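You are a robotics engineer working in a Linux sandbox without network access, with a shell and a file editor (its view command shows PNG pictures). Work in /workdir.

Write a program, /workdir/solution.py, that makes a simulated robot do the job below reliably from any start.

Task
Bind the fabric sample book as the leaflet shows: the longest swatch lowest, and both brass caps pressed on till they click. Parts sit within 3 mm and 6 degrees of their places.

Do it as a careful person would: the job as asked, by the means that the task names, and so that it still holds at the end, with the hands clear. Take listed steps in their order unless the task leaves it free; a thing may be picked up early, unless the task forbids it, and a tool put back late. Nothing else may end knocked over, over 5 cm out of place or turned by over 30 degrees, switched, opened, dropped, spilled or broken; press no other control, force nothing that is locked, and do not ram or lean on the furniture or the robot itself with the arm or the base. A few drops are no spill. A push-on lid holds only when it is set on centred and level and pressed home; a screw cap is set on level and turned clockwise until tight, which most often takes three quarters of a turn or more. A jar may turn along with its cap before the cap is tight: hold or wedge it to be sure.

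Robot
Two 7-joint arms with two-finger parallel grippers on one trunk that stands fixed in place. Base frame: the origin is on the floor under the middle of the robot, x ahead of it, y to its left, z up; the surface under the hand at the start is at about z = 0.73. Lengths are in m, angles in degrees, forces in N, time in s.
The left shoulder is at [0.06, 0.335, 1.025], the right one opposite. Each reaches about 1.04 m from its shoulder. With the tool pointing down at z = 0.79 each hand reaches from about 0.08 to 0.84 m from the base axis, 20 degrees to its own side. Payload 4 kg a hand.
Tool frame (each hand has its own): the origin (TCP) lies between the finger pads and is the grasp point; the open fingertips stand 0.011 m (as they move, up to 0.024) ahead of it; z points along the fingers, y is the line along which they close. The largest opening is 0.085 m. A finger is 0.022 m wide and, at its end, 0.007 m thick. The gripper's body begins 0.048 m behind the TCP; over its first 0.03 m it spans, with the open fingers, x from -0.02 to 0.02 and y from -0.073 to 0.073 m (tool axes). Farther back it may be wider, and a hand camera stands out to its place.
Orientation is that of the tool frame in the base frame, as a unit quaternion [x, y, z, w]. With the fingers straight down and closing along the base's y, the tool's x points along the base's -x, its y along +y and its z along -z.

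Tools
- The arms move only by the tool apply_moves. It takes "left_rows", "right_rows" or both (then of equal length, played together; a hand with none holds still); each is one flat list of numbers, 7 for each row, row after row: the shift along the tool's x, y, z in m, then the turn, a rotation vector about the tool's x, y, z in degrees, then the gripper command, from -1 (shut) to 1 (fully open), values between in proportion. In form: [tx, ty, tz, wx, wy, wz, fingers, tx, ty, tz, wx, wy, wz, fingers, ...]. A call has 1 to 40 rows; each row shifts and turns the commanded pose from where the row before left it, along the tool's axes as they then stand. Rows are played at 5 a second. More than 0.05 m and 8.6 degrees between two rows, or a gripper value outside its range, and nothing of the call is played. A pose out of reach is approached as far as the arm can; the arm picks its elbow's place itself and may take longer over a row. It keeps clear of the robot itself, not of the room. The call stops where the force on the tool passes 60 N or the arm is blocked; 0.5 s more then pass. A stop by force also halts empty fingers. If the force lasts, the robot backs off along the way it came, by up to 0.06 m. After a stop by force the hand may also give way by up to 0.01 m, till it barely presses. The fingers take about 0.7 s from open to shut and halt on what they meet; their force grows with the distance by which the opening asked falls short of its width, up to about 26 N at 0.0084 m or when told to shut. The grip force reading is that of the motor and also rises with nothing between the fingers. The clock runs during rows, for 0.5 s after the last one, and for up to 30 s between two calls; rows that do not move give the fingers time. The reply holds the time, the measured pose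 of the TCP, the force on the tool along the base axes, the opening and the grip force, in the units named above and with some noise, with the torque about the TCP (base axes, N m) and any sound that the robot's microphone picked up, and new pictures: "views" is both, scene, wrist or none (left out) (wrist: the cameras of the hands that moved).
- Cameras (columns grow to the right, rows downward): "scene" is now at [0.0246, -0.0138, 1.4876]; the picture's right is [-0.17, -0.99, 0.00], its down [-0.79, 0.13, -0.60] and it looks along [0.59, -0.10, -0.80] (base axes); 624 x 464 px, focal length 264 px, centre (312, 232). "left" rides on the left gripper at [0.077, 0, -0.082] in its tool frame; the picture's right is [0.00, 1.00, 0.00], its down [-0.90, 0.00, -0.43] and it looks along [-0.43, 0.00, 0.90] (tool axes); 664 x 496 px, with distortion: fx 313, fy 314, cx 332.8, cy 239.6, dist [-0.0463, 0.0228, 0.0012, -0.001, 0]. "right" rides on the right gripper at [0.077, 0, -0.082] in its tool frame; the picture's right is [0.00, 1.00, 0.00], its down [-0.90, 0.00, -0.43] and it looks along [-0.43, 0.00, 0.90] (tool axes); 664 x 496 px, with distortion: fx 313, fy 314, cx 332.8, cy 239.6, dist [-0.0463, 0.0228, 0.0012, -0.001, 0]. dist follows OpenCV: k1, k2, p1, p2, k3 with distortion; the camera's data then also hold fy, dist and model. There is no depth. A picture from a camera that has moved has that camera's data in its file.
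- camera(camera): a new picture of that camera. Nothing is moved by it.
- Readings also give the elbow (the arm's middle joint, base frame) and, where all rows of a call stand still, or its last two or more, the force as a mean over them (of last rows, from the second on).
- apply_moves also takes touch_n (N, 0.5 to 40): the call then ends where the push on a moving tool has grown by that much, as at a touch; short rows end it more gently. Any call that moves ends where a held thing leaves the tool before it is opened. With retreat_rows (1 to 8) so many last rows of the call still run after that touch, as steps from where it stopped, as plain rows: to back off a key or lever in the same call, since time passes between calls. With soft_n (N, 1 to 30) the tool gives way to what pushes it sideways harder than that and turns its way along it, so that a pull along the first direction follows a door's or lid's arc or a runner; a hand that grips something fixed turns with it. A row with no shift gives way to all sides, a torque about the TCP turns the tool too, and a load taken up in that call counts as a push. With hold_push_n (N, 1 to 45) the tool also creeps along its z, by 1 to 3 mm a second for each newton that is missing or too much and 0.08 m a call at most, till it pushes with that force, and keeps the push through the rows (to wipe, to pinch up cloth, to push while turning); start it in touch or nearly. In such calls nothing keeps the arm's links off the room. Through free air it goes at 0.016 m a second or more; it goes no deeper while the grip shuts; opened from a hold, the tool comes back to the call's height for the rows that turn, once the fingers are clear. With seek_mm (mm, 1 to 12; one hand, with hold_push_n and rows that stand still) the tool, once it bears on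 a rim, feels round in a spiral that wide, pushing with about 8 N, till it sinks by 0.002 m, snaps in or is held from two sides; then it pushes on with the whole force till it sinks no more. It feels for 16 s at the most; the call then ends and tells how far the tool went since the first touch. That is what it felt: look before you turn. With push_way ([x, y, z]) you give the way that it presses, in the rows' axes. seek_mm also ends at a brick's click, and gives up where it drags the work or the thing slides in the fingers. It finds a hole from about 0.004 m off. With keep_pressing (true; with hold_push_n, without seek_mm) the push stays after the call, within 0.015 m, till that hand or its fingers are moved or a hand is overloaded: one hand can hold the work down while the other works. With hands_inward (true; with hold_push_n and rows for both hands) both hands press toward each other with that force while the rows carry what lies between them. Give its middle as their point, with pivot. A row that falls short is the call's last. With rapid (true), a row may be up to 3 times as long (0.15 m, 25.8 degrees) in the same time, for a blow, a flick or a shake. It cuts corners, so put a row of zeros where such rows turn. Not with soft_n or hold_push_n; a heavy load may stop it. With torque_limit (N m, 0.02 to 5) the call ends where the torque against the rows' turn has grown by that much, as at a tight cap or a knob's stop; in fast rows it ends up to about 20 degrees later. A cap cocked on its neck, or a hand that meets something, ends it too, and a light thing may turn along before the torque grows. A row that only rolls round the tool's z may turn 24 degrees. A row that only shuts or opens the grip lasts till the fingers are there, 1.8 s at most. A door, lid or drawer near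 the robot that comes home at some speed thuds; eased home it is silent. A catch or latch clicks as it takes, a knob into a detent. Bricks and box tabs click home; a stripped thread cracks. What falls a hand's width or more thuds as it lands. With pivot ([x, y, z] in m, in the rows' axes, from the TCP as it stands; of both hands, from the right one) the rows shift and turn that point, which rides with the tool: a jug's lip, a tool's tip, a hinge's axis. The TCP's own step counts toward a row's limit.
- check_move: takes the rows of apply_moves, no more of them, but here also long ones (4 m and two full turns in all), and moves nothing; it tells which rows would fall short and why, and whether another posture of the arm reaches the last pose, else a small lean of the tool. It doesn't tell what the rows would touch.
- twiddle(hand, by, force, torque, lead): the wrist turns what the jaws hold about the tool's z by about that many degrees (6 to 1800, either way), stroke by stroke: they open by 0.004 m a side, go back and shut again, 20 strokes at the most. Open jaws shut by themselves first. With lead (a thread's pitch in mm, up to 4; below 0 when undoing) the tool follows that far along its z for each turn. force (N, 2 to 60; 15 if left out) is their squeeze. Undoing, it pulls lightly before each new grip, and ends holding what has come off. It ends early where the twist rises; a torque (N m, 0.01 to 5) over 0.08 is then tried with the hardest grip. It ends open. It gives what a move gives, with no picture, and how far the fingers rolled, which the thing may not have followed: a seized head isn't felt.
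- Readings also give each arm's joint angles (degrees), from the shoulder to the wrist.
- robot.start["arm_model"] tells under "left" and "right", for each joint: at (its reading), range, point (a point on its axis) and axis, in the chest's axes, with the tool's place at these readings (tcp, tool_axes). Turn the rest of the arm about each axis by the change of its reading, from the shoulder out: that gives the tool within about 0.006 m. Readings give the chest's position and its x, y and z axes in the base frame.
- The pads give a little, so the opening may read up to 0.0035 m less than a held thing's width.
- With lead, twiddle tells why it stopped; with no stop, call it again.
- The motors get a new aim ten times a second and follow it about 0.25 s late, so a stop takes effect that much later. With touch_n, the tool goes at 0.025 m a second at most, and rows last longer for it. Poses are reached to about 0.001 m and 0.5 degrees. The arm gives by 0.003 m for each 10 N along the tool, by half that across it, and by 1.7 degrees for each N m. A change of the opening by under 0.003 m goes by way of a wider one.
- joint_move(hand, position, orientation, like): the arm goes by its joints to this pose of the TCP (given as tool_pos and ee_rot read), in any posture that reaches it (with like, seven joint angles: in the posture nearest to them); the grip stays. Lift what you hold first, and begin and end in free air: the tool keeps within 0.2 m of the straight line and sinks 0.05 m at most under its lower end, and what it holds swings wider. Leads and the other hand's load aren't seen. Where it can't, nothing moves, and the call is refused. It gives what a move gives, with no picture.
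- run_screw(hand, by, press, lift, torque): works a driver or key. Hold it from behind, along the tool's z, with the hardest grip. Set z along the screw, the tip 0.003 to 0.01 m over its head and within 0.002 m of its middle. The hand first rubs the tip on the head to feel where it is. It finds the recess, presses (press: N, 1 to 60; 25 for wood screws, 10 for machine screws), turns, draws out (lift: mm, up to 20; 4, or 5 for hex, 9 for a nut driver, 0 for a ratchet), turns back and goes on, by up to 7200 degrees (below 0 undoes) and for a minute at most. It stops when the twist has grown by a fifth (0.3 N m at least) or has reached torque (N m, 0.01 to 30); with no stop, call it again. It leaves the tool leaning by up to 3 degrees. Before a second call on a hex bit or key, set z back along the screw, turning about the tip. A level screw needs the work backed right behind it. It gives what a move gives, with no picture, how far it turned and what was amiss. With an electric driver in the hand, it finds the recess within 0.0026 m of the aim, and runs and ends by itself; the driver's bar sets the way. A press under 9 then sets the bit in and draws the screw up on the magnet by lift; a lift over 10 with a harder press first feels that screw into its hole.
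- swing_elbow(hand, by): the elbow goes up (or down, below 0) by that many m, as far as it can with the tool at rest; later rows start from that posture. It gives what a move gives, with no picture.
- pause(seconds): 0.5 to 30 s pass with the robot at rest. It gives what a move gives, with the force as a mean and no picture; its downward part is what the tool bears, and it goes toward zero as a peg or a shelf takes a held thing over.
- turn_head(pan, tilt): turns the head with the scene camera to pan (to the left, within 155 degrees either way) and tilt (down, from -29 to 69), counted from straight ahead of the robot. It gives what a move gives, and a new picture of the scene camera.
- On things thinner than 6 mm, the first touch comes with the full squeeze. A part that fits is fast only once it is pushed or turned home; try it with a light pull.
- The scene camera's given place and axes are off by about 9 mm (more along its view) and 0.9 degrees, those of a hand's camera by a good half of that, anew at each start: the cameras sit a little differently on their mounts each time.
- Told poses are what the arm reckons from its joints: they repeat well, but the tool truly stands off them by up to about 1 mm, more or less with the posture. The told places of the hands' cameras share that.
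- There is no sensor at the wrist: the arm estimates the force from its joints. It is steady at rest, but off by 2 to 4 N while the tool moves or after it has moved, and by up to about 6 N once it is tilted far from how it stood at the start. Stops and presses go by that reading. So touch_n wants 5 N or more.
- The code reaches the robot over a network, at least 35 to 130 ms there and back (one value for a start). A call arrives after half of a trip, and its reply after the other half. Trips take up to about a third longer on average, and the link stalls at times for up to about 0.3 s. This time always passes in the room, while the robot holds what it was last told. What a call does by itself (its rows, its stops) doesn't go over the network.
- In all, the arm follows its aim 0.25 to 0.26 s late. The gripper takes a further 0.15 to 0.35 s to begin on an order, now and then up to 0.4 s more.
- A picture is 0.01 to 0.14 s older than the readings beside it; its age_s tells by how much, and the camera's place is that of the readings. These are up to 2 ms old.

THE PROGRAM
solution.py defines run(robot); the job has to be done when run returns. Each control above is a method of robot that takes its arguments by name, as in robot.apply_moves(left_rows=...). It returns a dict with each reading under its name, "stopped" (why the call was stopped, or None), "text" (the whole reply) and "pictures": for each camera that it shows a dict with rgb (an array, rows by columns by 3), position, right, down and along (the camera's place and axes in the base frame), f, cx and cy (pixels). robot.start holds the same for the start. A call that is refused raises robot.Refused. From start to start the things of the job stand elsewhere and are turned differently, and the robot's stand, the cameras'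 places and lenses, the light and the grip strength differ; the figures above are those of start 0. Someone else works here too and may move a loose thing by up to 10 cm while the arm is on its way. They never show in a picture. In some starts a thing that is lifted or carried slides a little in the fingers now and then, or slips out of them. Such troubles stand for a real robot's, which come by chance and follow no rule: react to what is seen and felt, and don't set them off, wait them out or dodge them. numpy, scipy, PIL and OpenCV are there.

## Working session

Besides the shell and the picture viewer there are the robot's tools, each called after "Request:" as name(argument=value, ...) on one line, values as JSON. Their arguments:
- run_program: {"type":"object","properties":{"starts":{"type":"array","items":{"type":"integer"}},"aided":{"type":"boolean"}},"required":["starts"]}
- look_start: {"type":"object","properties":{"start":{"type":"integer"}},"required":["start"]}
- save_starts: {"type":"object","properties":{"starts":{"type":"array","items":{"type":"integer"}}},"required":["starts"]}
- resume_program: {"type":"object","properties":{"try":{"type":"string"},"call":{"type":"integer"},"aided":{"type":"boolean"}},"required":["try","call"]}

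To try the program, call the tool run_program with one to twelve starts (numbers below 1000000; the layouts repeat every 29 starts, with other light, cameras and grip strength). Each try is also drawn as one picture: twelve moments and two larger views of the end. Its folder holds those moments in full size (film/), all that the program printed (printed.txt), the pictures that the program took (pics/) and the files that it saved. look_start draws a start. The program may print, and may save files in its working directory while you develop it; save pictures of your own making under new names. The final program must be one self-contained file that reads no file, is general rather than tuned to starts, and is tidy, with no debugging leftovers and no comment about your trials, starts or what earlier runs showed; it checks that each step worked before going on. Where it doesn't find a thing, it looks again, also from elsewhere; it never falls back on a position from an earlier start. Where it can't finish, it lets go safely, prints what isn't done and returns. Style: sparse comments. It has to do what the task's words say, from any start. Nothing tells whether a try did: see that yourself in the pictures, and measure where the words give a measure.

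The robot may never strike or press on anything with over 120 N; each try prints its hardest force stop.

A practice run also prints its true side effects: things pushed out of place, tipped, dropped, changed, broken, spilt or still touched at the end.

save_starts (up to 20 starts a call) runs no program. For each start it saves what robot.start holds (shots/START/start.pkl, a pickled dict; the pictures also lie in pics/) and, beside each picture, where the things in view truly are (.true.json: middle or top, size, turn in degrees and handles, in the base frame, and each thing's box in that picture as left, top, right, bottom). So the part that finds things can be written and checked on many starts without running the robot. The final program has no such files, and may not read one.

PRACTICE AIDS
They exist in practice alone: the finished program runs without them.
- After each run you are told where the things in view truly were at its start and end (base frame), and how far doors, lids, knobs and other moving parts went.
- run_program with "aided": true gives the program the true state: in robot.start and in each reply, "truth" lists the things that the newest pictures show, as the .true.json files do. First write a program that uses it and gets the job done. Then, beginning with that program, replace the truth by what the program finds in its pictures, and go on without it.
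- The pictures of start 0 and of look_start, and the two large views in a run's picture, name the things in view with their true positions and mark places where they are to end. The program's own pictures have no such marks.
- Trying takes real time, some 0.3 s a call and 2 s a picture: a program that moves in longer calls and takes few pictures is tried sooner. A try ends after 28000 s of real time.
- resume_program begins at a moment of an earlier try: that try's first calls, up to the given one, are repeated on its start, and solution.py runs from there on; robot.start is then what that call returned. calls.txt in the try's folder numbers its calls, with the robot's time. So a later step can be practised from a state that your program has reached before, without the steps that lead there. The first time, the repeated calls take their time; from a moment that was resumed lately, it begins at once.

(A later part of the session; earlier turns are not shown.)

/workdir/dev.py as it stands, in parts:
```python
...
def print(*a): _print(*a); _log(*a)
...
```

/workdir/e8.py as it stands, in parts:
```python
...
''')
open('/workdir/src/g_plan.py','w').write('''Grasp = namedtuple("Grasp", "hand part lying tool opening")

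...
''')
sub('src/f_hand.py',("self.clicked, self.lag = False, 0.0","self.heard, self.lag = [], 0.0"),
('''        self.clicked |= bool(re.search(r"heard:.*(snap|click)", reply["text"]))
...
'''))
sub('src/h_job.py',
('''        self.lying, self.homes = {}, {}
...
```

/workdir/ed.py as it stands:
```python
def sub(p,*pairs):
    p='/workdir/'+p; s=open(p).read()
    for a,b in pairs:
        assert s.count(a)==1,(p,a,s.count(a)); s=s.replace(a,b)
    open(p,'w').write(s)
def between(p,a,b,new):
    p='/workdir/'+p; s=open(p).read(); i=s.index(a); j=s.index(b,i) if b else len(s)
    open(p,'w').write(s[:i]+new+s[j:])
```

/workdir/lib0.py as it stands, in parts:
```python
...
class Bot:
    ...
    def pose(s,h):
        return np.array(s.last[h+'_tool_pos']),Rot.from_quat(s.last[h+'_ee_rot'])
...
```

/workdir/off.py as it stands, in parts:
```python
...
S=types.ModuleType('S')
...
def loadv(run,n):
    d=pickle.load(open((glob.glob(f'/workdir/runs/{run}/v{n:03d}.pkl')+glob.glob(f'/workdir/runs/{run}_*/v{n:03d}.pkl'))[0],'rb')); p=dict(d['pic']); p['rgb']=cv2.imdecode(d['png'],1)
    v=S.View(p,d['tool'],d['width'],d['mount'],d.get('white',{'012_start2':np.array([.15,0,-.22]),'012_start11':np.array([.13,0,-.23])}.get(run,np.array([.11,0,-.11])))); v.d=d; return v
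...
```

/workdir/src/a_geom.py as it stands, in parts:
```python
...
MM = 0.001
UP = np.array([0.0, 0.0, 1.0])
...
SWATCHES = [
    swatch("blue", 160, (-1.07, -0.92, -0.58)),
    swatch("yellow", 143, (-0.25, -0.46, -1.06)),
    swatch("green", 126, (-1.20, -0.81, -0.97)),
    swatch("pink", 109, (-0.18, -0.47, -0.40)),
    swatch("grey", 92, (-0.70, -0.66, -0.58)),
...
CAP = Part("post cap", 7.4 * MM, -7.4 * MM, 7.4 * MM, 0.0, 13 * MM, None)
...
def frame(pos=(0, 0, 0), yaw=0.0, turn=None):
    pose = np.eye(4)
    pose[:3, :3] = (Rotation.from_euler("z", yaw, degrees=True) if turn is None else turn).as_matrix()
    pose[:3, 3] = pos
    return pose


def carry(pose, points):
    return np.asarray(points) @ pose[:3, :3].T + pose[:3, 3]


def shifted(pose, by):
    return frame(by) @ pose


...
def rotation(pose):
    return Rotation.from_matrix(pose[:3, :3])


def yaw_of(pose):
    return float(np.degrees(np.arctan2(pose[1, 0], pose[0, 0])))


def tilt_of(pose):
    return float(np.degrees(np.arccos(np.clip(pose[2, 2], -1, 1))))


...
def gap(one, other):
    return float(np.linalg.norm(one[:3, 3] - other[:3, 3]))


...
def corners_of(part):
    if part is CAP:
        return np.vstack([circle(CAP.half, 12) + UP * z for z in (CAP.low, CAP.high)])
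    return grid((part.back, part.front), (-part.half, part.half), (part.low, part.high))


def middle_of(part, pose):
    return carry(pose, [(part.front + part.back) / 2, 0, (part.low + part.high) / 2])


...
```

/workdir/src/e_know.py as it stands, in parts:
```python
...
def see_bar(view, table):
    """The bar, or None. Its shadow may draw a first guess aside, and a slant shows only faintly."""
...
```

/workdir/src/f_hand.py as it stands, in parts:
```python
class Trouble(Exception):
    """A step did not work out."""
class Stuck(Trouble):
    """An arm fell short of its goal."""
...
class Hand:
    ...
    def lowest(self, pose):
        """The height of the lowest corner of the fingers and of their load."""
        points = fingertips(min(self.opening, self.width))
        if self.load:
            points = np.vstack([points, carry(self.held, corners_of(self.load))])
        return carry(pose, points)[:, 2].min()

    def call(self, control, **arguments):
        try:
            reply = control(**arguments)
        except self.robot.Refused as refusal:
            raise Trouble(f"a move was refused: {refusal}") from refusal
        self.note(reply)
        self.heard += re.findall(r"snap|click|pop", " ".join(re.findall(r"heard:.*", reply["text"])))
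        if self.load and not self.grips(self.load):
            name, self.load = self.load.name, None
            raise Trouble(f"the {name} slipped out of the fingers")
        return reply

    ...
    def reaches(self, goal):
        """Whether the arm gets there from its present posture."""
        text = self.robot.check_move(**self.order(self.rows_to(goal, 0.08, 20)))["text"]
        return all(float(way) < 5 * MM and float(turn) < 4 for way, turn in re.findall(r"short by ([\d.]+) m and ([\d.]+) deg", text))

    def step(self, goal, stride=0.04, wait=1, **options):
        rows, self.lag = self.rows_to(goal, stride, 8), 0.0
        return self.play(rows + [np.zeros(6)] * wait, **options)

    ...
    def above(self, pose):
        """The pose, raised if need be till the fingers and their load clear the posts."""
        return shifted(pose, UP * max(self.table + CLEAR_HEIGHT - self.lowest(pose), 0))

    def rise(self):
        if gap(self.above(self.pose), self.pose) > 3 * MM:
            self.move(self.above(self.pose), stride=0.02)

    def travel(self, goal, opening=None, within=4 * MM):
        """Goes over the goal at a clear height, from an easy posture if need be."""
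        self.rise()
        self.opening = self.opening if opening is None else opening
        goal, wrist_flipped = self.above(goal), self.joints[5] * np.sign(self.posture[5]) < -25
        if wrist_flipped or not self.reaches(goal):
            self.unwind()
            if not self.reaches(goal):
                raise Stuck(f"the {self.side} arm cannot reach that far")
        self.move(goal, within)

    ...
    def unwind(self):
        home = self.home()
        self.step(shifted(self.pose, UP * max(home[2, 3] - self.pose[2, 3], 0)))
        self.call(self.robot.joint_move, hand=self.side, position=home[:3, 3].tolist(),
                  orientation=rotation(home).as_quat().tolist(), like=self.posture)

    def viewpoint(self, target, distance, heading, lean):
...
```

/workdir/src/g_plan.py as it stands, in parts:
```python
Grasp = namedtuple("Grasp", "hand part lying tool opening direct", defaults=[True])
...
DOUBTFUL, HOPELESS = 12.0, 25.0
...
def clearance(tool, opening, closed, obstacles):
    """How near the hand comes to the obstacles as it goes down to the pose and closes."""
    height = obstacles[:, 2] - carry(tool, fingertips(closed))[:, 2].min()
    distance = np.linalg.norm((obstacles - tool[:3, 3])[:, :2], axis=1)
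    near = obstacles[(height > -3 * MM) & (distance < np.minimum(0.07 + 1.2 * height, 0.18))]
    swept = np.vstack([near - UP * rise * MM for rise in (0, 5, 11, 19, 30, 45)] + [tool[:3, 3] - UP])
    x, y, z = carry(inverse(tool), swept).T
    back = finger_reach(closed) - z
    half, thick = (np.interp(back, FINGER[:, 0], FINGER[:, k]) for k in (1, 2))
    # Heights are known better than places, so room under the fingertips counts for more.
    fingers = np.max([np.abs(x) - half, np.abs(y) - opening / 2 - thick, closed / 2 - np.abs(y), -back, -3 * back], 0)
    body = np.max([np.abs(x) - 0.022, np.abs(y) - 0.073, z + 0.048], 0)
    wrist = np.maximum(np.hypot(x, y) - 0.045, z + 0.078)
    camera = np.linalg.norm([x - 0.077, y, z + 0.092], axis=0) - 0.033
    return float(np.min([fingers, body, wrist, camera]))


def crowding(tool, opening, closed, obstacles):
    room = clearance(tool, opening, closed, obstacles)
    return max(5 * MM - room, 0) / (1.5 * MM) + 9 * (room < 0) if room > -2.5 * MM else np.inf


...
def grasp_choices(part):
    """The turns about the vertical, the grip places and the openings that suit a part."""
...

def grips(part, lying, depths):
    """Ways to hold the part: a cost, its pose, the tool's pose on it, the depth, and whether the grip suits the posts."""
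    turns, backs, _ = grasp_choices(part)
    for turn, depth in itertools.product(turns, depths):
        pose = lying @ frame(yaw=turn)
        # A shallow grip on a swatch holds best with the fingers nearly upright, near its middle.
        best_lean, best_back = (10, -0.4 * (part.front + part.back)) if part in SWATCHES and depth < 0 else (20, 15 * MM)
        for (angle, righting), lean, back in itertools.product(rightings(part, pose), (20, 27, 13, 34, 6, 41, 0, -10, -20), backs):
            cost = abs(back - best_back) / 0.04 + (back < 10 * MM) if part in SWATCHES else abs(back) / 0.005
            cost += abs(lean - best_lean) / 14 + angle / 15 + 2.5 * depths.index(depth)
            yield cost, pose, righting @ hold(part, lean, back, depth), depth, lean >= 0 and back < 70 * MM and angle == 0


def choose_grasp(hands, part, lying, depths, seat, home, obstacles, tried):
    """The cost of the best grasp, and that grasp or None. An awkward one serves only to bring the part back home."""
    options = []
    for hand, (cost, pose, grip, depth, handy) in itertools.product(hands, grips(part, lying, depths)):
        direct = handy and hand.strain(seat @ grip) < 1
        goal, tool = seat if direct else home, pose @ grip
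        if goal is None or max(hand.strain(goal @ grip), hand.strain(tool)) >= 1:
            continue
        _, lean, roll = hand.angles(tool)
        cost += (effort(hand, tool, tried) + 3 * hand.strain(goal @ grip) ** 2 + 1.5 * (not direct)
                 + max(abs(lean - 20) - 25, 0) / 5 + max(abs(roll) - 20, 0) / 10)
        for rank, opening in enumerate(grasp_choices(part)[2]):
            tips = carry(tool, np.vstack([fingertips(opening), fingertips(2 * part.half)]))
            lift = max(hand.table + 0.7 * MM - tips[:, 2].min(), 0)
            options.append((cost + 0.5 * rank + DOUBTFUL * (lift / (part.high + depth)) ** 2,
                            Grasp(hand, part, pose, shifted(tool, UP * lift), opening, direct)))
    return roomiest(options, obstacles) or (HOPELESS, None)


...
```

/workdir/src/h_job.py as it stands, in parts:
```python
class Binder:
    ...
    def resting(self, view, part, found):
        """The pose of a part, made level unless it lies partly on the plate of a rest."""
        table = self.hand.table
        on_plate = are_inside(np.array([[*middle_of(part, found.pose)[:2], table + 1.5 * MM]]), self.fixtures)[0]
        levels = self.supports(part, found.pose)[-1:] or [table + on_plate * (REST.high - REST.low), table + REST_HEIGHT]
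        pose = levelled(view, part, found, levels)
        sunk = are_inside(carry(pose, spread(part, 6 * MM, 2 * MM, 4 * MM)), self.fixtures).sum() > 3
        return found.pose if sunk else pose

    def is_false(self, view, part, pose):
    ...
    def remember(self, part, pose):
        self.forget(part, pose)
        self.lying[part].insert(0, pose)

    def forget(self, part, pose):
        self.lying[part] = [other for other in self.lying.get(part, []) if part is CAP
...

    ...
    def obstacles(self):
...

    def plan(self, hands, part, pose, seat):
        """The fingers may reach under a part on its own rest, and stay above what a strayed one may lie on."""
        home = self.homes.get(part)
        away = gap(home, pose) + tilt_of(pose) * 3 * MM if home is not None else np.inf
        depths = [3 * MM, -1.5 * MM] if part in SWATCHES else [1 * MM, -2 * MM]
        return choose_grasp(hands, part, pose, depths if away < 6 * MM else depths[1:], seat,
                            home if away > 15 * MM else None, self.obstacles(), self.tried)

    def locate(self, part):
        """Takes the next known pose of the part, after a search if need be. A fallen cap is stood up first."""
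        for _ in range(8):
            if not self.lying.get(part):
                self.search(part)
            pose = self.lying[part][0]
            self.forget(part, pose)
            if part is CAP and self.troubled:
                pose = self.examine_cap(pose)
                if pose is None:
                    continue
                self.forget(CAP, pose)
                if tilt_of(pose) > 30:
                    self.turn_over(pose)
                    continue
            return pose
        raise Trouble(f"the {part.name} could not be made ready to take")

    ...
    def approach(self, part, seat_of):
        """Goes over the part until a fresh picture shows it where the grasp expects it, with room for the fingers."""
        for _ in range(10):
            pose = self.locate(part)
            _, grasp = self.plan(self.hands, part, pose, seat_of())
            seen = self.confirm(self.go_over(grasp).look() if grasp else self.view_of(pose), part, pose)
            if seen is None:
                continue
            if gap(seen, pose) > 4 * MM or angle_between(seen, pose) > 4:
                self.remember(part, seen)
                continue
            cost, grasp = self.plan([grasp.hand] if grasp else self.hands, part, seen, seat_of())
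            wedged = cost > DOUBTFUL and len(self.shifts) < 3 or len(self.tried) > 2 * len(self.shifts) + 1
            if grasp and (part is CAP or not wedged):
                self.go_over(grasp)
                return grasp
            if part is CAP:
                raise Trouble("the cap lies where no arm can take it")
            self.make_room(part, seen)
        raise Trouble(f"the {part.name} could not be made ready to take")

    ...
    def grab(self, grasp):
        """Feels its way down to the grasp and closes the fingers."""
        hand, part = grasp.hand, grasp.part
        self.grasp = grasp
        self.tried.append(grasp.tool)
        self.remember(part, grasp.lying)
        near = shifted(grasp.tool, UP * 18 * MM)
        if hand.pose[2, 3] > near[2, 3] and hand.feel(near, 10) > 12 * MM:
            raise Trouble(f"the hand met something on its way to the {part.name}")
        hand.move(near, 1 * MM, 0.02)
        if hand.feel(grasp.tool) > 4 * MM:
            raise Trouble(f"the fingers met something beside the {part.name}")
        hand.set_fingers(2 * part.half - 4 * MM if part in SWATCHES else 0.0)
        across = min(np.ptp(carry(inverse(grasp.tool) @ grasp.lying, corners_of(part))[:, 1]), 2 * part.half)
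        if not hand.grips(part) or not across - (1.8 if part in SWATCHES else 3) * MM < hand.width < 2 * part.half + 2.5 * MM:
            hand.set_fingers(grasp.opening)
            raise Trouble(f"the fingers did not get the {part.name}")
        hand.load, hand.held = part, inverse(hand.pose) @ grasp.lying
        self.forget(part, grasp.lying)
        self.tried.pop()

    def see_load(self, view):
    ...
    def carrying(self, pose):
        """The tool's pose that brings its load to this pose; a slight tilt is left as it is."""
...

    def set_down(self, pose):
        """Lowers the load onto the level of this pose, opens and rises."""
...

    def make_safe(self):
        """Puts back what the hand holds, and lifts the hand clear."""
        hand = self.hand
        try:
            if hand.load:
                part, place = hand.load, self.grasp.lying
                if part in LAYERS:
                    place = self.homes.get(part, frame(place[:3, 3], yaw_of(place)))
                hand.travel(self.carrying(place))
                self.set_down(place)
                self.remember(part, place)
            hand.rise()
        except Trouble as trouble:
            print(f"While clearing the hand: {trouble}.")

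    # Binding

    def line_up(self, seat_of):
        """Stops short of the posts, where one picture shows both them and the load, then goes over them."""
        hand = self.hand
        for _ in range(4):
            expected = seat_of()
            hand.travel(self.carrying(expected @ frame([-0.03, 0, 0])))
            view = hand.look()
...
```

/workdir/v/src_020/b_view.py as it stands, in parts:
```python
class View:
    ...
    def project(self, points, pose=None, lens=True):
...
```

```bash
cd /workdir && cat runs/01[3-9]*/log.txt runs/02*/log.txt | grep -A1 "shut to 0.0460" | grep -v "^--" | paste - - | awk '{w=$4; bad=($5=="Trying"||$0~/held thing/); if(w<0.0498) print w, bad}' | sort | uniq -c | awk '{printf "%s%s:%s ", $2,($3?"x":""),$1}'; python - <<'E'
from ed import *
G='src/g_plan.py'
sub(G,
('''    swept = np.vstack([near - UP * rise * MM for rise in (0, 5, 11, 19, 30, 45)] + [tool[:3, 3] - UP])
''','''    between = [near + step * MM * tool[:3, 0] * [1, 1, 0] for step in (-2, 2)]
    swept = np.vstack([near - UP * rise * MM for rise in (0, 5, 11, 19, 30, 45)] + between + [tool[:3, 3] - UP])
'''),
('9 * (room < 0) if','9 * (room < 1.5 * MM) if'),
('''def grips(part, lying, depths):
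''','''def grips(part, lying):
'''),
('''    turns, backs, _ = grasp_choices(part)
    for turn, depth in itertools.product(turns, depths):
''','''    turns, backs, _ = grasp_choices(part)
    for turn, depth in itertools.product(turns, np.array([3, 0.5, -1.5] if part in SWATCHES else [-2] if part is CAP else [1, -2]) * MM):
'''),
('''if part in SWATCHES and depth < 0 else''','''if part in SWATCHES and depth < 1 * MM else'''),
(''' + angle / 15 + 2.5 * depths.index(depth)''',''' + angle / 15'''),
('''def choose_grasp(hands, part, lying, depths, seat,''','''def choose_grasp(hands, part, lying, seat,'''),
('''grips(part, lying, depths)):''','''grips(part, lying)):'''),
('''            options.append((cost + 0.5 * rank + DOUBTFUL * (lift / (part.high + depth)) ** 2,
                            Grasp(hand, part, pose, shifted(tool, UP * lift), opening, direct)))
''','''            shallow = np.interp(part.high + depth - lift, np.array([0.5, 1.8, 3, 4.5, 9]) * MM, [HOPELESS, DOUBTFUL, 3.5, 1.5, 0])
            options.append((cost + 0.5 * rank + shallow, Grasp(hand, part, pose, shifted(tool, UP * lift), opening, direct)))
'''))
H='src/h_job.py'
between(H,"    def plan","    def locate",'''    def plan(self, hands, part, pose, seat):
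        home = self.homes.get(part)
        if home is not None and gap(home, pose) < 15 * MM and tilt_of(pose) < 5:
            home = None
        return choose_grasp(hands, part, pose, seat, home, self.obstacles(), self.tried)

''')
sub(H,
('''        self.forget(part, grasp.lying)
        self.tried.pop()
''','''        self.forget(part, grasp.lying)
'''),
('> 2 * len(self.shifts) + 1','> 2 * len(self.shifts) + 2'),
('(1.8 if part in SWATCHES else 3)','(1.1 if part in SWATCHES else 3)'),
('''        return found.pose if sunk else pose
''','''        pose = found.pose if sunk else pose
        return shifted(pose, UP * max(table - carry(pose, corners_of(part))[:, 2].min(), 0))
'''))
between(H,"    def make_safe","    # Binding",'''    def make_safe(self):
        """Puts back what the hand holds, or else sets it down where it is, and lifts the hand clear."""
        hand, part = self.hand, self.hand.load
        with contextlib.suppress(Trouble):
            if part:
                place = self.grasp.lying
                place = place if part is CAP else self.homes.get(part, frame(place[:3, 3], yaw_of(place)))
                hand.travel(self.carrying(place))
                self.set_down(place)
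                self.remember(part, place)
        with contextlib.suppress(Trouble):
            if hand.load:
                self.set_down(shifted(hand.pose @ hand.held, UP * (hand.table - hand.lowest(hand.pose))))
            hand.rise()

''')
F='src/f_hand.py'
sub(F,
('''        self.opening = self.opening if opening is None else opening
        goal, wrist_flipped = self.above(goal), self.joints[5] * np.sign(self.posture[5]) < -25
        if wrist_flipped or not self.reaches(goal):
''','''        if opening is not None and not self.load:
            self.opening = opening
        goal, wrist_flipped = self.above(goal), self.joints[5] * np.sign(self.posture[5]) < -25
        if wrist_flipped and not self.load or not self.reaches(goal):
'''),
('''        home = self.home()
        self.step(shifted(self.pose, UP * max(home[2, 3] - self.pose[2, 3], 0)))
        self.call(self.robot.joint_move, hand=self.side, position=home[:3, 3].tolist(),
                  orientation=rotation(home).as_quat().tolist(), like=self.posture)
''','''        """Goes home by the joints, into the posture of the start; if that is refused, once more from over there."""
        home = self.home()
        for way in (shifted(self.pose, UP * max(home[2, 3] - self.pose[2, 3], 0)), home):
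            self.step(way)
            with contextlib.suppress(Stuck):
                return self.call(self.robot.joint_move, hand=self.side, position=home[:3, 3].tolist(),
                                 orientation=rotation(home).as_quat().tolist(), like=self.posture)
        return None
'''),
('raise Trouble(f"a move was refused','raise Stuck(f"a move was refused'))
E
cat > t28.py <<'E'
from off import *
import time
runs=sys.argv[1].split(',')
for run in runs:
  last=None;k=0
  for f in sorted(glob.glob(f'runs/{run}/v*.pkl')):
    d=pickle.load(open(f,'rb')); t=[t for t in d['truth'] if 'clamp' in t['name']]
    if not t or d['load'] or not 5<t[0]['tilt']<175: continue
    t=t[0]; n=int(f[-7:-4]); v=loadv(run,n); px=v.project(np.array(t['centre']))
    if not (30<px[0]<634 and 30<px[1]<466) or v.clear[int(px[1]),int(px[0])]<1: continue
    k=k+1 if last==t['centre'] else 0; last=t['centre']
    if k>=int(sys.argv[2]): continue
    t0=time.time(); r=S.see_bar(v,d['table'])
    print(run[4:],n,d['who'][:8],f"d={np.linalg.norm(v.eye-t['centre']):.2f} tilt {t['tilt']}:", r and f"{r.score:.2f}/{r.count} err {np.round((S.middle_of(S.BAR,r.pose)-t['centre'])*1000)} tilt {S.tilt_of(r.pose):.0f}",f"{time.time()-t0:.0f}s")
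E
python t28.py 022_start10,022_start20,022_start13,021_start31,021_start25,022_start26,022_start4 5
```

```text
0.0459x:2 0.0469x:1 0.0473x:1 0.0474x:2 0.0475x:2 0.0481x:2 0.0485x:3 0.0488x:1 0.0493x:2 0.0495x:1 0.0497:1 start10 67 view_of d=0.20 tilt 135: None 0s
start10 68 search d=0.28 tilt 135: None 0s
start10 69 search d=0.34 tilt 135: None 0s
start10 70 search d=0.31 tilt 135: None 1s
start10 71 search d=0.29 tilt 135: None 0s
start20 22 view_of d=0.21 tilt 13: 0.91/43 err [ 2. -0. -0.] tilt 15 0s
start20 23 approach d=0.19 tilt 13: None 0s
start20 45 view_of d=0.21 tilt 22: 0.74/46 err [ 2. -2.  6.] tilt 0 0s
start20 46 search d=0.27 tilt 22: 0.65/80 err [ 1. -0.  4.] tilt 0 1s
start20 47 view_of d=0.19 tilt 22: None 0s
start20 48 view_of d=0.19 tilt 22: None 0s
start20 51 approach d=0.20 tilt 17: 0.62/80 err [ 1. -2.  6.] tilt 0 0s
start20 52 approach d=0.20 tilt 17: None 0s
start13 23 approach d=0.19 tilt 22: None 0s
start13 24 view_of d=0.19 tilt 22: None 0s
start13 25 view_of d=0.21 tilt 22: None 0s
start13 27 approach d=0.19 tilt 22: None 0s
start31 28 approach d=0.22 tilt 10: None 0s
start31 31 approach d=0.22 tilt 29: None 0s
start31 32 approach d=0.21 tilt 29: None 0s
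start31 35 approach d=0.22 tilt 25: None 0s
start31 37 approach d=0.21 tilt 25: None 0s
start31 38 approach d=0.22 tilt 25: None 0s
start31 40 approach d=0.21 tilt 24: None 0s
start31 48 search d=0.28 tilt 24: None 0s
start31 49 search d=0.27 tilt 24: 0.82/80 err [ 0.  0. -0.] tilt 25 1s
start31 56 approach d=0.19 tilt 24: 0.81/80 err [ 1. -0. -1.] tilt 24 0s
start31 58 search d=0.28 tilt 24: None 0s
start31 59 search d=0.27 tilt 24: 0.74/80 err [ 0. -1.  0.] tilt 24 1s
start31 66 search d=0.28 tilt 24: None 0s
start31 67 approach d=0.18 tilt 24: None 0s
start31 68 view_of d=0.22 tilt 24: None 0s
start31 70 approach d=0.17 tilt 24: 0.71/80 err [-0.  1. -3.] tilt 29 0s
start31 71 approach d=0.21 tilt 24: 0.76/80 err [ 2.  2. -5.] tilt 26 0s
start31 74 approach d=0.19 tilt 23: 0.62/80 err [-1. -1.  5.] tilt 0 0s
start31 75 approach d=0.19 tilt 23: 0.80/80 err [-1. -0.  0.] tilt 20 1s
start31 82 approach d=0.28 tilt 23: None 0s
start31 90 search d=0.27 tilt 23: 0.68/80 err [-1.  1. -2.] tilt 0 0s
start31 92 search d=0.32 tilt 23: 0.85/80 err [ 1.  1. -2.] tilt 19 1s
start26 38 view_of d=0.20 tilt 10: None 0s
start26 39 approach d=0.19 tilt 10: None 0s
start26 40 approach d=0.19 tilt 11: None 0s
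start26 41 approach d=0.19 tilt 11: None 0s
start26 42 view_of d=0.20 tilt 11: None 0s
start26 43 view_of d=0.20 tilt 11: None 0s
start26 44 approach d=0.18 tilt 25: None 0s
start26 45 approach d=0.20 tilt 25: None 0s
```

```bash
cd /workdir && ls && wc -l src/*.py && cat src/a_geom.py src/b_view.py src/c_fit.py
```

```text
body.py
build.sh
cal0r.pkl
capl.sh
dev.py
e1.py
e2.py
e3.py
e4.py
e5.py
e6.py
e7.py
e8.py
ed.py
exam.py
geo.py
lib0.py
log.sh
mont.py
off.py
pics
runs
short.sh
shots
show.py
sim.py
solution.py
src
start0
t1.py
t10.py
t11.py
t12.py
t13.py
t14.py
t15.py
t16.py
t17.py
t18.py
t19.py
t2.py
t20.py
t21.py
t22.py
t23.py
t24.py
t25.py
t26.py
t27.py
t28.py
t3.py
t4.py
t5.py
t6.py
t7.py
t8.py
t9.py
tr.py
v
  162 src/a_geom.py
   87 src/b_view.py
  146 src/c_fit.py
  170 src/d_find.py
  195 src/e_know.py
  222 src/f_hand.py
  203 src/g_plan.py
  584 src/h_job.py
 1769 total
"""Binds the fabric sample book: seven swatches, longest first, the clamp bar, two snap caps."""
import contextlib
import functools
import itertools
import re
from collections import namedtuple

import cv2
import numpy as np
from scipy.ndimage import maximum_filter1d
from scipy.optimize import least_squares
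from scipy.spatial.transform import Rotation

MM = 0.001
UP = np.array([0.0, 0.0, 1.0])
NOMINAL_TABLE = 0.73
CLEAR_HEIGHT = 70 * MM

# The kit. A plate's frame lies midway between its holes, on its underside, with x toward the
# header's end; the board's lies between the posts on its top; a cap's lies in its mouth.
Part = namedtuple("Part", "name front back half low high tint")


def swatch(name, length, tint):
    return Part(name + " swatch", 13 * MM, (13 - length) * MM, 25 * MM, 0.0, 4.5 * MM, tint)


# A tint is the logarithm of the fabric's colour over that of the white header card.
SWATCHES = [
    swatch("blue", 160, (-1.07, -0.92, -0.58)),
    swatch("yellow", 143, (-0.25, -0.46, -1.06)),
    swatch("green", 126, (-1.20, -0.81, -0.97)),
    swatch("pink", 109, (-0.18, -0.47, -0.40)),
    swatch("grey", 92, (-0.70, -0.66, -0.58)),
    swatch("red", 75, (-0.46, -1.15, -1.13)),
    swatch("teal", 58, (-1.33, -0.70, -0.59)),
]
BAR = Part("clamp bar", 14 * MM, -14 * MM, 29 * MM, 0.0, 8 * MM, None)
BOARD = Part("back board", 18 * MM, -158 * MM, 35 * MM, -12 * MM, 0.0, None)
CAP = Part("post cap", 7.4 * MM, -7.4 * MM, 7.4 * MM, 0.0, 13 * MM, None)
POSTS = Part("posts", 3 * MM, -3 * MM, 18 * MM, 0.0, 48 * MM, None)
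REST = Part("rest", 150 * MM, -150 * MM, 64 * MM, -12 * MM, -9 * MM, None)
RIBS = Part("ribs", 150 * MM, -150 * MM, 12 * MM, -9 * MM, 0.0, None)
LEAFLET = Part("leaflet", 200 * MM, 0.0, 450 * MM, -50 * MM, 0.0, None)
LAYERS = SWATCHES + [BAR]
HEADER = 13 * MM
HOLE_PITCH = 30 * MM
HOLES = np.array([[0, 0.5, 0], [0, -0.5, 0]]) * HOLE_PITCH
HOLE_RADIUS = 3.5 * MM
BAR_ROUNDING = 0.25 * MM
REST_HEIGHT = 12 * MM
ROW_PITCH = 76 * MM
LEAFLET_SLANT = 68
POST_HEIGHT = POSTS.high
POST_SHAPE = np.array([(39.5, 3.0), (44.0, 3.0), (46.5, 2.4), (48.0, 1.5)]) * MM
CAP_SHAPE = np.array([(0.0, 7.4), (10.5, 7.4), (12.0, 6.3), (13.0, 3.0)]) * MM

# A finger's sections: distance from its tip, half width and thickness.
FINGER = np.array([(0, 11, 7), (19, 11, 11), (36, 14, 14), (45, 19, 31), (75, 19, 36)]) * MM


def frame(pos=(0, 0, 0), yaw=0.0, turn=None):
    pose = np.eye(4)
    pose[:3, :3] = (Rotation.from_euler("z", yaw, degrees=True) if turn is None else turn).as_matrix()
    pose[:3, 3] = pos
    return pose


def carry(pose, points):
    return np.asarray(points) @ pose[:3, :3].T + pose[:3, 3]


def shifted(pose, by):
    return frame(by) @ pose


def inverse(pose):
    return np.linalg.inv(pose)


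def rotation(pose):
    return Rotation.from_matrix(pose[:3, :3])


def yaw_of(pose):
    return float(np.degrees(np.arctan2(pose[1, 0], pose[0, 0])))


def tilt_of(pose):
    return float(np.degrees(np.arccos(np.clip(pose[2, 2], -1, 1))))


def wrap(angle, period=360.0):
    return (angle + period / 2) % period - period / 2


def gap(one, other):
    return float(np.linalg.norm(one[:3, 3] - other[:3, 3]))


def angle_between(one, other):
    return float(np.degrees((rotation(one).inv() * rotation(other)).magnitude()))


def grid(xs, ys, zs):
    return np.array(list(itertools.product(xs, ys, zs)), float)


def circle(radius, count):
    angles = np.arange(count) * 2 * np.pi / count
    return radius * np.stack([np.cos(angles), np.sin(angles), 0 * angles], 1)


def corners_of(part):
    if part is CAP:
        return np.vstack([circle(CAP.half, 12) + UP * z for z in (CAP.low, CAP.high)])
    return grid((part.back, part.front), (-part.half, part.half), (part.low, part.high))


def middle_of(part, pose):
    return carry(pose, [(part.front + part.back) / 2, 0, (part.low + part.high) / 2])


def spread(part, step, height, inset=0.0):
    """Points all over the part's footprint, at this height in its frame."""
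    xs, ys = (np.linspace(low + inset, high - inset, int((high - low) / step) + 2)
              for low, high in ((part.back, part.front), (-part.half, part.half)))
    return grid(xs, ys, [height])


def top_points(solids):
    """Points on the upper faces of these solids, each a part and its pose."""
    return np.vstack([carry(pose, corners_of(CAP) if part is CAP else spread(part, (20 if part is LEAFLET else 6) * MM, part.high))
                      for part, pose in solids])


def are_inside(points, solids):
    inside = np.zeros(len(points), bool)
    for part, pose in solids:
        x, y, z = carry(inverse(pose), points).T
        inside |= (part.back < x) & (x < part.front) & (np.abs(y) < part.half) & (part.low < z) & (z < part.high)
    return inside


def finger_reach(width):
    """How far the fingertips stand ahead of the TCP; they swing on a parallel linkage."""
    return 11 * MM + 0.965 * (np.sqrt(0.0571 ** 2 - (width / 2 - 4.9 * MM) ** 2) - 0.043)


def fingertips(width):
    return grid((-11 * MM, 11 * MM), (-width / 2 - 7 * MM, width / 2 + 7 * MM), [finger_reach(width)])


def finger_boxes(width):
    """Corner points of convex pieces that cover both fingers, in the tool frame."""
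    tip, boxes = finger_reach(width), []
    for side in (1, -1):
        rings = [grid((-x, x), (side * width / 2, side * (width / 2 + y)), [tip - z]) for z, x, y in FINGER]
        boxes += [np.vstack(pair) for pair in zip(rings, rings[1:])]
    return boxes


class View:
    """One picture of a hand camera, with the correction of its mount and the colour that it gives white."""

    def __init__(self, picture, tool, width, mount, white):
        self.picture, self.tool, self.width, self.white = picture, tool, width, white
        axes = np.array([picture["right"], picture["down"], picture["along"]]).T
        self.told = frame(picture["position"], turn=Rotation.from_matrix(axes))
        self.rgb = cv2.GaussianBlur(np.asarray(picture["rgb"], np.float32), (0, 0), 0.7)
        self.colour = np.log(self.rgb + 10)
        self.brass = self.colour[..., 1] - self.colour[..., 2]
        self.set_mount(mount)

    def set_mount(self, mount):
        self.pose = self.mounted(mount)
        self.eye = self.pose[:3, 3]
        self.clear = np.ones(self.brass.shape, np.float32)
        self.clear[:3] = self.clear[-3:] = self.clear[:, :3] = self.clear[:, -3:] = 0
        body = grid((-0.02, 0.02), (-0.073, 0.073), (-0.075, -0.046))
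        for box in finger_boxes(self.width) + [body]:
            self.paint(self.clear, carry(self.tool, box))
        if not np.any(mount):
            self.clear = cv2.erode(self.clear, np.ones((15, 15), np.uint8))

    def mounted(self, mount):
        return self.told @ frame(mount[:3], turn=Rotation.from_rotvec(mount[3:]))

    def paint(self, mask, points):
        """Blanks the convex outline of these points."""
        hull = cv2.convexHull(np.round(self.project(points, lens=False)).astype(np.int32))
        cv2.fillConvexPoly(mask, hull, 0)

    def project(self, points, pose=None, lens=True):
        pose, pic = self.pose if pose is None else pose, self.picture
        local = (points - pose[:3, 3]) @ pose[:3, :3]
        depth = np.maximum(local[..., 2], 0.01)
        x, y = local[..., 0] / depth, local[..., 1] / depth
        k1, k2, p1, p2, k3 = pic.get("dist", (0,) * 5)
        r2 = np.minimum(x * x + y * y, 2.0 if lens else 1.0)
        gain = 1 + r2 * (k1 + r2 * (k2 + r2 * k3))
        x, y = (x * gain + 2 * p1 * x * y + p2 * (r2 + 2 * x * x), y * gain + p1 * (r2 + 2 * y * y) + 2 * p2 * x * y)
        return np.stack([pic["f"] * x + pic["cx"], pic.get("fy", pic["f"]) * y + pic["cy"]], -1)

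    def pixel_size(self, point):
        return float(np.linalg.norm(point - self.eye)) / self.picture["f"]

    def read(self, image, pixels):
        flat = np.asarray(pixels, np.float32).reshape(-1, pixels.shape[-2], 2)
        values = cv2.remap(image, flat, None, cv2.INTER_LINEAR, borderMode=cv2.BORDER_REPLICATE)
        return values.reshape(pixels.shape[:-1] + image.shape[2:])

    def look_up(self, image, points):
        """The image's values at those of the points that are in sight."""
        pixels = self.project(points)
        return self.read(image, pixels)[self.read(self.clear, pixels) > 0.99]

    def raised(self, point, height):
        """The point at this height on the line of sight through the given one."""
        return self.eye + (point - self.eye) * (height - self.eye[2]) / (point[2] - self.eye[2])


class Plan:
    """A view redrawn from straight above, true to scale at one height."""

    def __init__(self, view, height, cell):
        self.cell, self.height = cell, height
        span = min(1.25 * (view.eye[2] - height), 0.45)
        self.corner = view.eye[:2] - span
        steps = np.arange(int(2 * span / cell)) * cell
        points = np.stack(np.broadcast_arrays(self.corner[0] + steps[None], self.corner[1] + steps[:, None], height), -1)
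        pixels = view.project(points)
        self.colour, self.brass = view.read(view.colour, pixels), view.read(view.brass, pixels)
        self.clear = (view.read(view.clear, pixels) > 0.99).astype(np.uint8)

    def point(self, column, row):
        return np.array([self.corner[0] + column * self.cell, self.corner[1] + row * self.cell, self.height])

    def ring(self, image, radius, count):
        return np.stack([np.roll(image, (int(round(y)), int(round(x))), (0, 1))
                         for x, y, _ in circle(radius / self.cell, count)])

    def peaks(self, score, floor, apart, most):
        size = int(apart / self.cell) | 1
        rows, columns = np.nonzero((score > floor) & (score >= cv2.dilate(score, np.ones((size, size), np.uint8))))
        order = np.argsort(-score[rows, columns])[:most]
        return [(self.point(columns[i], rows[i]), float(score[rows[i], columns[i]])) for i in order]


# An outline is a function of (pose, view). It gives points in the part's frame and the outward
# directions there in the picture, and whether the edge is one of brass.
def plate_outline(plate):
    corners = np.array([(plate.front, -plate.half), (plate.front, plate.half),
                        (plate.back, plate.half), (plate.back, -plate.half)])
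    if plate is BAR:
        corners -= np.sign(corners) * BAR_ROUNDING

    def line(start, end, z):
        length = np.linalg.norm(end - start)
        along = (end - start) / length
        steps = np.linspace(3 * MM, length - 3 * MM, int(np.clip(length / (3 * MM), 8, 28)))[:, None]
        return np.c_[start + steps * along, np.full(len(steps), z)], np.tile([*along, 0], (len(steps), 1))

    def outline(pose, view):
        eye, pieces = carry(inverse(pose), view.eye), []
        for start, end in zip(corners, np.roll(corners, -1, 0)):
            facing = (eye[:2] - start) @ [end[1] - start[1], start[0] - end[0]] > 0
            pieces.append(line(start, end, plate.low if facing else plate.high))
        if plate.tint is not None:
            pieces.append(line(np.array([-HEADER, plate.half]), np.array([-HEADER, -plate.half]), plate.high))
        # A hole shows by its bore in white card, and by its chamfer in dark wood.
        rim = circle(1.0, 12)
        ring = 4.3 * MM * rim + UP * plate.high if plate is BAR else HOLE_RADIUS * rim + UP * plate.high / 2
        pieces += [(hole + ring, np.cross(UP, rim)) for hole in HOLES if plate is not BOARD]
        points, along = (np.vstack(part) for part in zip(*pieces))
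        step = view.project(carry(pose, points + MM * along)) - view.project(carry(pose, points))
        return points, np.c_[-step[:, 1], step[:, 0]] / np.linalg.norm(step, axis=1)[:, None], False

    return outline


def brass_outline(shape, at=(0, 0, 0)):
    surface = np.vstack([circle(radius, 48) + UP * z for z, radius in shape]) + at
    directions = circle(1.0, 32)[:, :2]

    def outline(pose, view):
        outermost = np.argmax(view.project(carry(pose, surface)) @ directions.T, 0)
        return surface[outermost], directions, True

    return outline


def post_outline(hole):
    whole = brass_outline(POST_SHAPE, hole)

    def outline(pose, view):
        points, normals, _ = whole(pose, view)
        foot, top = view.project(carry(pose, hole + np.outer(POST_SHAPE[[0, -1], 0], UP)))
        keep = normals @ (top - foot) > -0.2 * np.linalg.norm(top - foot) - 1.3
        return points[keep], normals[keep], True

    return outline


Edges = namedtuple("Edges", "view points normals pixels strength brass")


def seek_edges(view, pose, outline, reach):
    """Looks across the outline for edges; None if it is out of sight."""
    points, normals, brass = outline(pose, view)
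    world = carry(pose, points)
    pixels = view.project(world)
    seen = view.read(view.clear, pixels) > 0.99
    if not seen.any():
        return None
    points, normals, pixels = points[seen], normals[seen], pixels[seen]
    span = max(reach / view.pixel_size(world[seen].mean(0)), 2.0)
    steps = np.arange(-int(2 * span) - 3, int(2 * span) + 4) / 2
    lines = pixels[:, None] + steps[None, :, None] * normals[:, None]
    sideways = normals[:, None, ::-1] * [1, -1]
    profile = np.mean([view.read(view.rgb, lines + k * sideways) for k in (-1, 0, 1)], 0)
    change = np.linalg.norm(profile[:, :-4] - profile[:, 4:], axis=2)
    level = np.linalg.norm(profile, axis=2).mean(1) + 25
    if brass:
        # Highlights make edges inside the brass; only those where the brass ends are kept.
        inside = np.maximum.accumulate(view.read(view.brass, lines)[:, ::-1], 1)[:, ::-1]
        inside = np.minimum(inside, inside[:, -1:] + 0.6)
        fall = inside[:, :-4] - inside[:, 4:]
        change = fall * level[:, None] if reach > 2 * MM else change * np.clip(maximum_filter1d(fall, 3) / 0.2, 0, 1)
    steps = steps[2:-2]
    inner = change[:, 1:-1]
    peaks = np.where((inner >= change[:, :-2]) & (inner >= change[:, 2:]), inner, 0)
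    best = np.argmax(np.tanh(peaks / (0.25 * level[:, None])) * np.exp(-0.5 * (steps[1:-1] / span) ** 2), 1)
    rows = np.arange(len(points))
    before, at, after = (change[rows, best + k] for k in range(3))
    offset = steps[best + 1] + np.clip(0.25 * (before - after) / np.minimum(before - 2 * at + after, -1e-6), -0.5, 0.5)
    strength = np.clip((peaks[rows, best] / level - 0.04) / 0.08, 0, 1)
    return Edges(view, points, normals, pixels + offset[:, None] * normals, strength, brass)


def nudged(pose, change):
    moved = pose.copy()
    moved[:3, :3] = Rotation.from_rotvec(change[3:]).as_matrix() @ pose[:3, :3]
    moved[:3, 3] += change[:3]
    return moved


def slack(level, height, tilt, yaw):
    """How far a guessed pose may be off, in mm and degrees."""
    return np.r_[np.array([level, level, height]) * MM, np.radians([tilt, tilt, yaw])]


Fit = namedtuple("Fit", "pose score count")


def misses_at(edges, pose):
    return ((edges.view.project(carry(pose, edges.points)) - edges.pixels) * edges.normals).sum(1)


def support_at(edges, pose):
    """For each point of an outline, how well the picture bears it out."""
    view, pixel = edges.view, edges.view.pixel_size(pose[:3, 3])
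    near = np.abs(misses_at(edges, pose)) < max((0.9 if edges.brass else 0.6) * MM / pixel, 1.0)
    support = near * (edges.strength > 0.25)
    if not edges.brass:
        return support
    # Brass in its own shadow has no edge in brightness, but still one in colour.
    across = np.array([-2.0, -1.0, 2.0])[:, None, None] * max(MM / pixel, 1.3) * edges.normals
    values = view.read(view.brass, view.project(carry(pose, edges.points)) + across)
    return np.maximum(support, 0.6 * (values[:2].max(0) - values[2] > 0.2))


def fit(outlines, guess, views, sigma, reaches=(4, 2.5, 1.5, 1)):
    """Lays the outlines on the edges in the views. The score is the share of points that lie on one."""
    change = np.zeros(6)
    for reach in reaches:
        trials = [nudged(guess, change + 1e-5 * axis) for axis in np.eye(7, 6)]
        found = [seek_edges(view, trials[6], outline, reach * MM) for view in views for outline in outlines]
        found = [edges for edges in found if edges]
        if sum(len(edges.points) for edges in found) < 8:
            return Fit(guess, 0.0, 0)
        strength = np.concatenate([edges.strength for edges in found])
        misses = np.hstack([[misses_at(edges, trial) for trial in trials] for edges in found])
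        miss, slope = misses[6], (misses[:6] - misses[6]).T / 1e-5
        pixel, step = views[0].pixel_size(trials[6][:3, 3]), np.zeros(6)
        for share in (1.0, 0.6, 0.4, 0.3, 0.3):
            scale = max(share * reach * MM / pixel, 0.6)
            weight = strength / (1 + ((miss + slope @ step) / scale) ** 2) ** 2
            step = -np.linalg.solve(slope.T @ (weight[:, None] * slope) + np.diag(sigma ** -2.0),
                                    slope.T @ (weight * miss) + change / sigma ** 2)
        change = change + step
    pose = nudged(guess, change)
    return Fit(pose, float(np.concatenate([support_at(edges, pose) for edges in found]).mean()), len(strength))
```

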